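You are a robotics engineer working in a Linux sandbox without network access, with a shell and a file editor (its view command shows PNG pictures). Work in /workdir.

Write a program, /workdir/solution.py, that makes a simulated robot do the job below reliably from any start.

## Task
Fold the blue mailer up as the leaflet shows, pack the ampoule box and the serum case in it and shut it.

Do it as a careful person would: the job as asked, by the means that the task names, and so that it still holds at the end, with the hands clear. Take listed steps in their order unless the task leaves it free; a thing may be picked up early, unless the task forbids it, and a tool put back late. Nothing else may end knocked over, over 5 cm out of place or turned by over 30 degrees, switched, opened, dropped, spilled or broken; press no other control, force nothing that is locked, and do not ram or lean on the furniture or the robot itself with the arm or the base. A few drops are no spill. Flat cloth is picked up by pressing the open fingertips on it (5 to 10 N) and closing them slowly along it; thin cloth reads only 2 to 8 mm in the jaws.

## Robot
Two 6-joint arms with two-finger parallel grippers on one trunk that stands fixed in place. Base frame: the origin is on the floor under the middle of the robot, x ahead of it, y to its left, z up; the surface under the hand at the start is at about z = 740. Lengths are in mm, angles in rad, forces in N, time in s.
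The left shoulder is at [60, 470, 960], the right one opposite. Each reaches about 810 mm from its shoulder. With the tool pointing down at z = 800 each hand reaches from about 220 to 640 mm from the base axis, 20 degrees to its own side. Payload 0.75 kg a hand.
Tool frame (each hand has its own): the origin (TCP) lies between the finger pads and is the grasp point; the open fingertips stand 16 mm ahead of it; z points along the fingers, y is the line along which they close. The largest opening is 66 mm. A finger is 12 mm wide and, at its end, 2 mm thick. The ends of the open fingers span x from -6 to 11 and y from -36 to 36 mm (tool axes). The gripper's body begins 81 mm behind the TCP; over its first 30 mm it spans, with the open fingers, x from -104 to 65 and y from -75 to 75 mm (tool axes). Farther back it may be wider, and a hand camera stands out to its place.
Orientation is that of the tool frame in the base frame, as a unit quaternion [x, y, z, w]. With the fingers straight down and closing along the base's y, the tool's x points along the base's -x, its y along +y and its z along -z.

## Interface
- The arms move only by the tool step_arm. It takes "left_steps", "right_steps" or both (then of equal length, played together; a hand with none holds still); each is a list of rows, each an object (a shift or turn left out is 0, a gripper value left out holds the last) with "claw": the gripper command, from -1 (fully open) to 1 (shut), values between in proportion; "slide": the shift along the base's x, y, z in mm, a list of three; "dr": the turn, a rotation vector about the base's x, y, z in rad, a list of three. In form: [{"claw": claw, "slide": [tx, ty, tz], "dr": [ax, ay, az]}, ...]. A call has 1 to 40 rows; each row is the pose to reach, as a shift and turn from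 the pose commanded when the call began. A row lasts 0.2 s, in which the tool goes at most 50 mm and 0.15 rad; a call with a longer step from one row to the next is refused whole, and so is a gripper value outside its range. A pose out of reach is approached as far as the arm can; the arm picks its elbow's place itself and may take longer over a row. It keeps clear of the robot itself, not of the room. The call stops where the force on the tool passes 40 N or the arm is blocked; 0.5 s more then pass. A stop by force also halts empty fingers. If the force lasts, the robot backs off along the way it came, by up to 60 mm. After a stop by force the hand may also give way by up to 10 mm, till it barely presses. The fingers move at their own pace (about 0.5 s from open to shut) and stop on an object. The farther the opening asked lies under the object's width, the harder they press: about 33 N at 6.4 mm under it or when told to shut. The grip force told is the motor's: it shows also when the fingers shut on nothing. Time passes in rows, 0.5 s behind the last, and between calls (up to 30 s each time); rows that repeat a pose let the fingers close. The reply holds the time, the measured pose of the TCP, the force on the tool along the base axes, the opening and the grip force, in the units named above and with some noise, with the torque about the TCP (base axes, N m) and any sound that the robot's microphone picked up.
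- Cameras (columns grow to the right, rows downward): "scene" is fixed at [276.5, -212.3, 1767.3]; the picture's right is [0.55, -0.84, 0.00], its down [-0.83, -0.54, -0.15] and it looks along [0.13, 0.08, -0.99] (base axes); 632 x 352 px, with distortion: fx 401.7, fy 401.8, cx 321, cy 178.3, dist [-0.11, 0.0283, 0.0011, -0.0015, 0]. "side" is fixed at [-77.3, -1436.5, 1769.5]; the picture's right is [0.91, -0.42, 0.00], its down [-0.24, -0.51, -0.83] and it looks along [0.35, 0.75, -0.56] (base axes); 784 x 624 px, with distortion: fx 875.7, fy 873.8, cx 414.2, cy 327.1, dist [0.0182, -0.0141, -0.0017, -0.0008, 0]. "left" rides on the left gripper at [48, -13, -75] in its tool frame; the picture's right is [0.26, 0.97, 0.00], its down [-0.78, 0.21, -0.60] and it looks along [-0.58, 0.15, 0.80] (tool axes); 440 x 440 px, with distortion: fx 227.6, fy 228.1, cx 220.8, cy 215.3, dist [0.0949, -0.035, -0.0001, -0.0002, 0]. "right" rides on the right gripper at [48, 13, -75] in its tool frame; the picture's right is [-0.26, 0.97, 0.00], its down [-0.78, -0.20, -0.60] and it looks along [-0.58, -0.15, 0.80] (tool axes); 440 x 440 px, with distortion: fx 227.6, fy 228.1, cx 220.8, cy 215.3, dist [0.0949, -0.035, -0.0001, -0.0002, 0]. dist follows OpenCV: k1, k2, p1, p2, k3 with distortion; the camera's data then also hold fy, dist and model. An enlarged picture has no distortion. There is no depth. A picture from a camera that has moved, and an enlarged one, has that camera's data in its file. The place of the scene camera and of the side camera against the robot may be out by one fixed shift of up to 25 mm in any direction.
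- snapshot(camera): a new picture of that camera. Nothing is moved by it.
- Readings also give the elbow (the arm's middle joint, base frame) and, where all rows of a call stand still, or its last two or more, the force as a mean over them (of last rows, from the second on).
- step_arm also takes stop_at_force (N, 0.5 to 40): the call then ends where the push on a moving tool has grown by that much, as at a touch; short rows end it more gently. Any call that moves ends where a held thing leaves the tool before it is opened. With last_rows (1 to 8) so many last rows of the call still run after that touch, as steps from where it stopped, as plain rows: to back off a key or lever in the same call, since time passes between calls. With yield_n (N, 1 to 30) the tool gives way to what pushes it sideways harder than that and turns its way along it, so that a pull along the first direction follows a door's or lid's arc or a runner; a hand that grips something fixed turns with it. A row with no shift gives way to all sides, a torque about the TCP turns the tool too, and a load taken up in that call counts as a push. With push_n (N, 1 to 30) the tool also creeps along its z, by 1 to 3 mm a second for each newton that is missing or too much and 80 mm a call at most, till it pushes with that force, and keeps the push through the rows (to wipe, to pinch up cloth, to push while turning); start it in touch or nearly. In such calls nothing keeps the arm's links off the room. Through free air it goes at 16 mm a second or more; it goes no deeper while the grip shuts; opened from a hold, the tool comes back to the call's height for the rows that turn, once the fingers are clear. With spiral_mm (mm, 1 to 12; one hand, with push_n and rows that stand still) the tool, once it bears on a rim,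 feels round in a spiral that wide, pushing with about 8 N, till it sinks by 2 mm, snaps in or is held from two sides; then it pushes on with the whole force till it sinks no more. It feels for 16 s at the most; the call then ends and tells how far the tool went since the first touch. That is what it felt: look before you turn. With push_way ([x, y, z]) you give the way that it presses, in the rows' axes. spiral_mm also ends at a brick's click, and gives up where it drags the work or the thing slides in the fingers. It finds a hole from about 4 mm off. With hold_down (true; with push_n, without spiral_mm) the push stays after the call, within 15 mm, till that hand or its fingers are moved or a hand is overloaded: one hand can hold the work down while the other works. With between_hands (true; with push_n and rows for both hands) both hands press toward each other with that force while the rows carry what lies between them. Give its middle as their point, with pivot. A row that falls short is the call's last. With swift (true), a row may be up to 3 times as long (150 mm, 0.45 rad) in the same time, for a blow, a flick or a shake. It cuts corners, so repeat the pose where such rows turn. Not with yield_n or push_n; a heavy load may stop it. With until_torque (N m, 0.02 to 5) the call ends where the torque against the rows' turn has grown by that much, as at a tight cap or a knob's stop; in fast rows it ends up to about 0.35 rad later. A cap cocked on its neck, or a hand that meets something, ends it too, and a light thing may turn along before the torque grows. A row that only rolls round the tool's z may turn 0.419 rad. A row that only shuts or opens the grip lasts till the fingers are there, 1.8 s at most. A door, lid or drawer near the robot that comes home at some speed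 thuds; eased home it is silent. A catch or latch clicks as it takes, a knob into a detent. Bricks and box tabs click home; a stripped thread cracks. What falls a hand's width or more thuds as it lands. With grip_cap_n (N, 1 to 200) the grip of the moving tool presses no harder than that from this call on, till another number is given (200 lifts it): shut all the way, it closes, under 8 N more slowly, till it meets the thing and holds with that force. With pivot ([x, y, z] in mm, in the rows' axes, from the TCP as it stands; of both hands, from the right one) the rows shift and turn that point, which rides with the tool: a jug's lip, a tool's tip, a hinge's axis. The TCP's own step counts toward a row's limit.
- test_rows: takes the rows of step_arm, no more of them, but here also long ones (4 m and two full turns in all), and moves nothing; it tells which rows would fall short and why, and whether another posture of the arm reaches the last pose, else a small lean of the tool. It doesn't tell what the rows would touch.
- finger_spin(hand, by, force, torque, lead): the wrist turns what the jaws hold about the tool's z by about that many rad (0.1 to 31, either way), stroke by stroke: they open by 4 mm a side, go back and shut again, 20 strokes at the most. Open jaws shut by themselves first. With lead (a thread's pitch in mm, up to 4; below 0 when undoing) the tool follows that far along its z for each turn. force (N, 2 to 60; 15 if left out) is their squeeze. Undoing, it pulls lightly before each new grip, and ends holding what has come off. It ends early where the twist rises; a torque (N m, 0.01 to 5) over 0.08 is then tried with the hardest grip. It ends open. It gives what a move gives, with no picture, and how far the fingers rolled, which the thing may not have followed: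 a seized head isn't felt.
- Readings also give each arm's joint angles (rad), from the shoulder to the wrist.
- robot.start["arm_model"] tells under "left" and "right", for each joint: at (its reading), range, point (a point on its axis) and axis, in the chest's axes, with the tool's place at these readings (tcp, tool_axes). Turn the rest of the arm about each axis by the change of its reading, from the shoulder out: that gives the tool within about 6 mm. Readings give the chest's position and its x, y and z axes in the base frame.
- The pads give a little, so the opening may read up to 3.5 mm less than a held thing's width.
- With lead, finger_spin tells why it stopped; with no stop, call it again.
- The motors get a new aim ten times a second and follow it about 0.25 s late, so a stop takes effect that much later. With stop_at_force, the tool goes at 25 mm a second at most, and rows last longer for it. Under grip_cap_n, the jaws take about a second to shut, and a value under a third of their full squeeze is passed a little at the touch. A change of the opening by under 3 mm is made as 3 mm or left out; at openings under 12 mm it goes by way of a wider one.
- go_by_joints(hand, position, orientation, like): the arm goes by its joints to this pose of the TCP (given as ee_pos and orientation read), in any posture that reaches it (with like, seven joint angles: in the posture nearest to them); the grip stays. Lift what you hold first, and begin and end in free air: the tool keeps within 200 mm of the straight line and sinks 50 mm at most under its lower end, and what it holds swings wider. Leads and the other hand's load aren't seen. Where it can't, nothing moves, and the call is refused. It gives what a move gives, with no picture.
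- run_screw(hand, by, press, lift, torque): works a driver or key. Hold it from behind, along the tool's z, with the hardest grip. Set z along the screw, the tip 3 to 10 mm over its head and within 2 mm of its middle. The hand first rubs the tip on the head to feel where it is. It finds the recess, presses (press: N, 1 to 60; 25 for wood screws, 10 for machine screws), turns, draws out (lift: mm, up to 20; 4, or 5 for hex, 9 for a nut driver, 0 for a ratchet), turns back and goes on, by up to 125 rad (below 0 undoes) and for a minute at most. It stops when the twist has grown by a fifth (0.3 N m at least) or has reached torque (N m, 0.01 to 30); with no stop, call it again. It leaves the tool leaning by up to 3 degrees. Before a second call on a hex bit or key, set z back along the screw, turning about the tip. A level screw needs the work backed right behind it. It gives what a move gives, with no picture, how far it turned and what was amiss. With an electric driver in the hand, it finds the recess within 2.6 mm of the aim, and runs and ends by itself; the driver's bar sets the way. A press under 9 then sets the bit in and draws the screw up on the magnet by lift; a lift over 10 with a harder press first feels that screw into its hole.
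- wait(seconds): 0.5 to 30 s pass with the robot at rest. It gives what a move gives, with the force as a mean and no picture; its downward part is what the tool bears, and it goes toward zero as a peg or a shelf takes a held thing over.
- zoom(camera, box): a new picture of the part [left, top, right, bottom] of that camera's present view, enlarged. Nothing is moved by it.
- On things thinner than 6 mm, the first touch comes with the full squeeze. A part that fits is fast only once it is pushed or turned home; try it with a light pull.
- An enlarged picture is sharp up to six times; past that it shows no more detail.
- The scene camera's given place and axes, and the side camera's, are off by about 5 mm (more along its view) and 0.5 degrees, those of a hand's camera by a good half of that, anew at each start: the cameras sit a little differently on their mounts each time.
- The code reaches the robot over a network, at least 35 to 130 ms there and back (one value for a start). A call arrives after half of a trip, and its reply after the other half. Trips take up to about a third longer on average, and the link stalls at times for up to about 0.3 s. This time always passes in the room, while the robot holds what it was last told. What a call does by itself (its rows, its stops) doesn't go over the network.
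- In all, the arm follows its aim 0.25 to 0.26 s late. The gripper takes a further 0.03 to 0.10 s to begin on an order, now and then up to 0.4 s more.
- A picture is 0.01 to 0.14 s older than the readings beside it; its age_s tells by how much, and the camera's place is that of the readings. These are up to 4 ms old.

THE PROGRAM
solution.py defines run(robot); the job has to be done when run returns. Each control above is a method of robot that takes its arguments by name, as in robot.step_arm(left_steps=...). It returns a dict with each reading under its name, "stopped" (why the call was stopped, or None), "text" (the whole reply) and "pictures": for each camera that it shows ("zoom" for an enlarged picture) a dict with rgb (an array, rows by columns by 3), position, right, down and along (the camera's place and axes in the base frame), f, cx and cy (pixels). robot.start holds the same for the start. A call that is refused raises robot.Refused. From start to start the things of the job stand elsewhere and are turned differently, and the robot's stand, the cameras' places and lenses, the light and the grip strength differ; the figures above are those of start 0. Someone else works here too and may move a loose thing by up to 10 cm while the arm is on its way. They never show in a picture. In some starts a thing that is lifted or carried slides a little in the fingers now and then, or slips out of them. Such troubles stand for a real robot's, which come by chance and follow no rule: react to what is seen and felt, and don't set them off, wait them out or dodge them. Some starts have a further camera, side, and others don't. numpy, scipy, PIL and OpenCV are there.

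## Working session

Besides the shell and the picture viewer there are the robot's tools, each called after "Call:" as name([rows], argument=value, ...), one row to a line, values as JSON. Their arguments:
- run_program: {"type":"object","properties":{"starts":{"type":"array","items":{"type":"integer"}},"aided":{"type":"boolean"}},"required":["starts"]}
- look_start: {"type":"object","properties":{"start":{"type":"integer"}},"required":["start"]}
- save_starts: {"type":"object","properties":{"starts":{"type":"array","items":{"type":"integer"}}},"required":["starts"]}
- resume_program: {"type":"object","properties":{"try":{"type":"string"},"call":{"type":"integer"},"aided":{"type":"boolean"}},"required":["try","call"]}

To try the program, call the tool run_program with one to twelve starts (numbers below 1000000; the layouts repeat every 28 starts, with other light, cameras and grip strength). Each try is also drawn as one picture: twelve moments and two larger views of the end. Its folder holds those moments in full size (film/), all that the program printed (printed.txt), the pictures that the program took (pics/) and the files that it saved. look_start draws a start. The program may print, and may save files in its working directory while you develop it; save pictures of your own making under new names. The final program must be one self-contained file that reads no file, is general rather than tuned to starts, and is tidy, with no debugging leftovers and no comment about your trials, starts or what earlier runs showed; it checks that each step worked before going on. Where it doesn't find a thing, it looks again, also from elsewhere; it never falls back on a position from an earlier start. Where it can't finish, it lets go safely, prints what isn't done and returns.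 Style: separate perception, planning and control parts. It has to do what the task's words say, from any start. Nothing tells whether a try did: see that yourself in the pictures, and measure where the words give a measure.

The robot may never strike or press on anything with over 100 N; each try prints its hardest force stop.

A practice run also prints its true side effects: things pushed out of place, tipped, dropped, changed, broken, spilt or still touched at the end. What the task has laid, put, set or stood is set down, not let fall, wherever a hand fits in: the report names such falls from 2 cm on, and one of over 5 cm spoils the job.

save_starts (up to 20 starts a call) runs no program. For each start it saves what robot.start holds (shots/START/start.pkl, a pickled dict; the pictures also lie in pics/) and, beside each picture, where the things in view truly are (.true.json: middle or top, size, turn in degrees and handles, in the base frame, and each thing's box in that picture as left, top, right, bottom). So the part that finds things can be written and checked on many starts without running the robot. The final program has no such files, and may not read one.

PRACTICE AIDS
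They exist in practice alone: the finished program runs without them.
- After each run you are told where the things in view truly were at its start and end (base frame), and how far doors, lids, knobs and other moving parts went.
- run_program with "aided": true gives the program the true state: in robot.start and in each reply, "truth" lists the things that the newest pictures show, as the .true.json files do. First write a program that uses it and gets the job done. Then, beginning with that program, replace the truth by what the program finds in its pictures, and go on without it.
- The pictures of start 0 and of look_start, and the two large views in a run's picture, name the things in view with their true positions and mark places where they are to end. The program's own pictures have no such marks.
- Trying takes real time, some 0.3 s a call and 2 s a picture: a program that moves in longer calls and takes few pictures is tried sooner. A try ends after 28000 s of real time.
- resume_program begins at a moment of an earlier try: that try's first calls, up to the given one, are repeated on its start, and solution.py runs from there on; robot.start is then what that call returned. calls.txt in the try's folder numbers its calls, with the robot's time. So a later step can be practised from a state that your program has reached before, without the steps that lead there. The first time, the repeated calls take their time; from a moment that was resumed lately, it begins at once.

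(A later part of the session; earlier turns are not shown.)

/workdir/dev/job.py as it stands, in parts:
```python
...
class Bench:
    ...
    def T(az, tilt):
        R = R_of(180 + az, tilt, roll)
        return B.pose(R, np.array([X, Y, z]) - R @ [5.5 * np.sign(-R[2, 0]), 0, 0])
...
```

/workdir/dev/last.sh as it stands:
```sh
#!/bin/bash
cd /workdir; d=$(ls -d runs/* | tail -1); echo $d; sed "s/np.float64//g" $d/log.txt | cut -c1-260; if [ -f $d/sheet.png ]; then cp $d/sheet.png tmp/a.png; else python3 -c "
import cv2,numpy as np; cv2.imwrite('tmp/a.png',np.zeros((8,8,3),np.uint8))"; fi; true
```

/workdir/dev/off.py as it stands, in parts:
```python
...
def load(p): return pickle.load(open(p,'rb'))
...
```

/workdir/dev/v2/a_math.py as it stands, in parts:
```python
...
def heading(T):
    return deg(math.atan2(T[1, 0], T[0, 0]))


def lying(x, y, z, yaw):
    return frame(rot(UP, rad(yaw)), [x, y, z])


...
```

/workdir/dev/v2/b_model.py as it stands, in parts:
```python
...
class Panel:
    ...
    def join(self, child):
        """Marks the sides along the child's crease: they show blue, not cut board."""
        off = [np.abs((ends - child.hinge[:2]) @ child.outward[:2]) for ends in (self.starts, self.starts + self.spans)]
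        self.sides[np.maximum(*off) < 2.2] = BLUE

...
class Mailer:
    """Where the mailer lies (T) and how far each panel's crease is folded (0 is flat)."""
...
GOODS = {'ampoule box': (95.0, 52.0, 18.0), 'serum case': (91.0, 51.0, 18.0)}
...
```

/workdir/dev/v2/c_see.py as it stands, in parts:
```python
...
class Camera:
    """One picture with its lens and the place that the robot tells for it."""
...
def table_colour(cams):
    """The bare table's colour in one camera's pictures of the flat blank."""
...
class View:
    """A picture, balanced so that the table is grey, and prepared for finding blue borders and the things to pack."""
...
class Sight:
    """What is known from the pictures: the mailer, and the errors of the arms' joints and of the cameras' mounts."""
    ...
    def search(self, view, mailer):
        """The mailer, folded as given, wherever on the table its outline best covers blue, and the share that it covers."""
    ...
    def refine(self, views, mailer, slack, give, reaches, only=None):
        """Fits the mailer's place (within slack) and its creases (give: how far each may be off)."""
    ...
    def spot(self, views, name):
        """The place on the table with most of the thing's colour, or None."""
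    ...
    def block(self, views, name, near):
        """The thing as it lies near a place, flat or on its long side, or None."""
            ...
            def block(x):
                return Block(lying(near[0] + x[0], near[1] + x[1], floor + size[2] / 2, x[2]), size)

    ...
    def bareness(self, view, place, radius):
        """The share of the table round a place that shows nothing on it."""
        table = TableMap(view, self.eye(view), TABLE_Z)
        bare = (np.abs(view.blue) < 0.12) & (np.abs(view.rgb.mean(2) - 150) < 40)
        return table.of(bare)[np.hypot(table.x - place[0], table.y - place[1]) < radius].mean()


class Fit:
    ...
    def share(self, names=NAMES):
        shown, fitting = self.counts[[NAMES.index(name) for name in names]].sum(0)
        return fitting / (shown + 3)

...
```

View /workdir/start0/pics/000_scene.png

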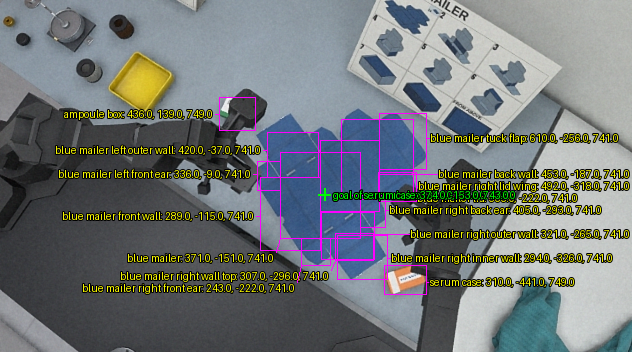

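```bash
cd /workdir; cat > dev/v2/t_see.py <<'E'
import pickle, json, glob, time
exec(''.join(open('/workdir/dev/v2/'+f).read() for f in ('a_math.py','b_model.py','c_see.py')))
np.set_printoptions(precision=1, suppress=True, linewidth=200)
for s in range(14):
    st=pickle.load(open(f'shots/{s}/start.pkl','rb')); T={}
    for f in glob.glob(f'shots/{s}/pics/*.true.json'):
        d=json.load(open(f))
        for t in (d if isinstance(d,list) else d.get('things',d)): T[t['name']]=t
    S=Sight(); cam=Camera(st['pictures']['scene']); v=View('scene',cam,table_colour([cam]))
    t0=time.time(); m,share=S.search(v,Mailer(lying(350,-100,740,-90))); t1=time.time()
    fit=S.refine([v],m,10,{},[6,4,3]); S.mailer=fit.mailer; t2=time.time()
    t=T['blue mailer']
    print(s,'share %.2f'%share,m.T[:2,3]-t['centre'][:2],'%.0f'%(heading(m.T)-t['yaw']),'| fit',fit.mailer.T[:2,3]-t['centre'][:2],'%.1f %.2f'%(heading(fit.mailer.T)-t['yaw'],fit.share()),'%.1fs %.1fs'%(t1-t0,t2-t1),end=' ')
    for n in GOODS:
        p=S.spot([v],n); b=None if p is None else S.block([v],n,p)
        print('|',n[0],None if p is None else p[:2]-T[n]['centre'][:2], None if b is None else (b.T[:2,3]-T[n]['centre'][:2],round((heading(b.T)-T[n]['yaw']+90)%180-90),b.size[2]),end=' ')
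    print('%.1fs'%(time.time()-t2), '%.2f'%S.bareness(v,[555,245],55))
E
python3 dev/v2/t_see.py 2>&1 | sed 's/np.float64//g;s/array//g'
```

```text
0 share 0.92 [3. 8.] -0 | fit [1.6 7.3] 0.5 0.96 0.5s 0.1s | a [-20.  45.] None | s [4. 1.] (([-0.5,  5. ]), -2, (18.0)) 0.2s 1.00
1 share 0.85 [-3.  7.] 1 | fit [-3.5  8.2] 0.9 0.95 0.5s 0.1s | a [-24.  28.] (([-9., 13.]), 1, (18.0)) | s [ 1. -4.] (([1.5, 4. ]), 0, (18.0)) 0.2s 0.16
2 share 0.89 [-4. -5.] -0 | fit [-5.2 -3.6] -0.5 0.92 0.5s 0.1s | a [14. 22.] (([-14.,   4.]), 1, (18.0)) | s [-19. -11.] (([-6., -7.]), 1, (18.0)) 0.1s 1.00
3 share 0.95 [ -9. -13.] 0 | fit [-12.1 -13.7] 0.2 0.97 0.5s 0.1s | a None None | s [12.  0.] (([ -2., -14.]), 0, (18.0)) 0.1s 1.00
4 share 0.82 [-6. 10.] -2 | fit [-6.   9.9] -0.7 0.92 0.5s 0.1s | a None None | s [-20.   5.] (([-14.,   5.]), 0, (18.0)) 0.1s 1.00
5 share 0.90 [15. -1.] 0 | fit [21.1 -4.6] 0.0 0.97 0.5s 0.1s | a [30. 22.] (([19. ,  0.5]), 0, (18.0)) | s [10. -8.] (([14. , -1.5]), -3, (18.0)) 0.1s 1.00
6 share 0.78 [4. 5.] 2 | fit [4.1 6.4] 0.8 0.88 0.5s 0.1s | a [-17.  18.] (([ 4. , 12.5]), 0, (18.0)) | s [21. 11.] (([5., 3.]), 4, (18.0)) 0.2s 0.79
7 share 0.90 [-5.  8.] 1 | fit [ 0.2 10.8] -0.1 0.96 0.5s 0.1s | a [-6. -5.] (([-3. , 13.5]), -1, (18.0)) | s [-18.  14.] (([-3.,  6.]), 1, (18.0)) 0.2s 0.08
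8 share 0.70 [ 6. -6.] -1 | fit [ 4.3 -6.7] 0.0 0.80 0.5s 0.1s | a [ 5. 38.] (([ 7.5, -6. ]), 3, (18.0)) | s [-2.  6.] (([  5., -16.]), 3, (18.0)) 0.2s 0.80
9 share 0.93 [-6.  3.] 0 | fit [-7.   2.4] 0.9 0.98 0.5s 0.1s | a [-32.   6.] (([-11.,   6.]), 0, (18.0)) | s [-6. 17.] (([-6., -1.]), 0, (18.0)) 0.1s 1.00
10 share 0.82 [7. 9.] -0 | fit [ 5.7 10.2] 0.4 0.94 0.5s 0.1s | a [28.  6.] (([ 7., 16.]), 0, (18.0)) | s [19. 21.] (([5.5, 3.5]), -4, (18.0)) 0.1s 1.00
11 share 0.83 [7. 7.] 1 | fit [ 8.4 13.8] -0.2 0.85 0.5s 0.1s | a [-12.  10.] (([ 8., 10.]), 4, (18.0)) | s [23.  5.] (([13.5,  9. ]), 14, (18.0)) 0.1s 0.40
12 share 0.83 [-7. 12.] 1 | fit [-3.1 17.2] -0.3 0.92 0.5s 0.1s | a [-16.  59.] (([-7. , 19.5]), 0, (18.0)) | s [-17.  21.] (([-5.5, 13. ]), 2, (18.0)) 0.2s 0.27
13 share 0.83 [ 3. 19.] 0 | fit [-0.2 15.8] 0.2 0.91 0.5s 0.1s | a [-28.  34.] (([ 4., 30.]), 4, (18.0)) | s [ 9. -9.] (([5., 1.]), 1, (18.0)) 0.1s 1.00
```

```bash
cd /workdir; for r in 039 042 046 047 048 049 053; do echo "== $r"; grep -E '^\[|click|STOP' runs/${r}_*/log.txt | sed 's/np.float64//g' | cut -c1-170 | awk 'NR%1==0' | grep -E 'rest|sweep|seat|squeez|click|STOP|cinched|held|top|box' | cut -c1-150 | head -14; done
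```

```text
== 039
[   rest] t=183 ([332.0, -74.0, 741.0], -91.0, 0) LIW=4 LWT=8
[   rest] t=221 ([331.0, -74.0, 741.0], -91.0, 0) LIW=4 LWT=8 RIW=5 RWT=7
[   rest] t=259 ([330.0, -72.0, 742.0], -91.0, 0) LWT=8 RIW=5 RLW=12 RWT=7
[sweep 1] t=302 ([328.0, -69.0, 741.0], -91.0, 0) BW=36 LIW=4 LWT=8 RIW=5 RLW=14
[   rest] t=344 ([384.0, -61.0, 741.0], -90.0, 0) BW=32 FW=14 LIW=4 LWT=8
[rest] t=360 ([383.0, -61.0, 741.0], -89.0, 0) BW=32 FW=69 LIW=4 LWT=8
[sweep 2] t=383 ([382.0, -60.0, 742.0], -90.0, 0) LBE=-1 L=8 RLW=22 RWT=7
[rest] t=389 ([382.0, -60.0, 742.0], -90.0, 0) BW=65 FW=69 LBE=-1 RBE=-1 RIW=5 RLW=14 RWT=7
[rest] t=402 ([382.0, -60.0, 742.0], -90.0, 0) LBE=-1 RBE=73 RIW=5 RLW=14 RWT=7
[rest] t=415 ([382.0, -60.0, 742.0], -90.0, 0) FW=62 LBE=-1 RBE=73 RFE=77 RIW=5 RLW=14 RWT=7
[rest] t=444 ([378.0, -59.0, 742.0], -88.0, 0) LBE=34 LIW=5 LWT=8 RBE=73 RFE=77 RIW=5 RLW=11 RWT=8
[rest] t=457 ([408.0, -100.0, 741.0], -95.0, 0) BW=60 FW=69 LFE=11 LIW=5 LWT=8 RBE=73 RFE=77 RIW=5 RLW=11 RWT=7
== 042
[cinched] t=449 ([382.0, -60.0, 741.0], -90.0, 0) BW=84 FW=92 LBE=-1 RBE=102 RFE=108 RLW=14 RWT=7
== 046
[rest] t=532 ([382.0, -57.0, 741.0], -90.0, 0) BW=83 FW=89 LBE=101 LFE=102 LIW=3 LWT=5 RIW=17 RLW=14 RWT=35
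== 047
   STOPPED call 459 stopped in row 3 (right hand): the held thing left the tool; the commanded pose is now the measured one [0.9, -0.4, 1.4] [-2.0, -2
== 048
   SOUND call 459 heard: click, click
  dn r tip [83.7 -1.8 25.1] aim [ 99.1 -11.1   1.4] F [-5.8  2.7 26.2] q -0.30 0.65 -2.03 op 8.5  heard: click, click
== 049
[uncinched] t=583 ([378.0, -54.0, 741.0], -93.0, 0) FW=87 LBE=80 LFE=75 LIW=3 LWT=5 RFE=90 RIW=99 RLW=14 ROW=90 RWT=80
[held] t=594 ([378.0, -54.0, 742.0], -92.0, 0) FW=87 LBE=80 LFE=75 LIW=3 LWT=5 RBE=90 RFE=90 RIW=99 RLW=14 ROW=90 RWT=80
[rest] t=621 ([376.0, -55.0, 742.0], -92.0, 0) BW=88 FW=87 LIW=6 LWT=43 RBE=90 RFE=90 RIW=99 RLW=14 ROW=90 RWT=81
[squeezed] t=650 ([375.0, -55.0, 741.0], -91.0, 0) BW=88 FW=88 LBE=90 LIW=100 LOW=89 LWT=73 RFE=90 RIW=98 RLW=14 ROW=90 RWT=81
[top] t=669 ([374.0, -54.0, 741.0], -91.0, 0) BW=89 FW=89 LBE=90 LIW=98 LOW=90 LWT=82 RBE=90 RIW=98 RLW=13 ROW=90 RWT=81
[box] t=682 ([372.0, -55.0, 741.0], -90.0, 0) FW=89 LWT=82 RBE=90 RIW=98 RLW=13 ROW=90 RWT=81
== 053
[rest] t=800 ([372.0, -54.0, 741.0], -90.0, 0) BW=90 FW=90 LBE=90 LLW=54 LOW=90 LWT=82 RIW=92 RLW=13 ROW=90 RWT=88
[squeezed] t=817 ([372.0, -53.0, 743.0], -90.0, 1) FW=90 LBE=90 LIW=97 LLW=172 LWT=82 RBE=90 RFE=90 RIW=91 RLW=13 ROW=90 RWT=89
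[rest] t=852 ([371.0, -45.0, 741.0], -90.0, 0) BW=90 FW=90 LBE=90 LFE=90 LIW=85 LLW=95 LOW=90 LWT=95 L=1 RIW=91 RLW=-2 RWT=88 TF=56
[squeezed] t=868 ([371.0, -45.0, 744.0], -90.0, 1) FW=90 LBE=90 LFE=90 LIW=85 LLW=95 LOW=90 LWT=94 RBE=90 RIW=91 RLW=172 RWT=88 TF=55
```

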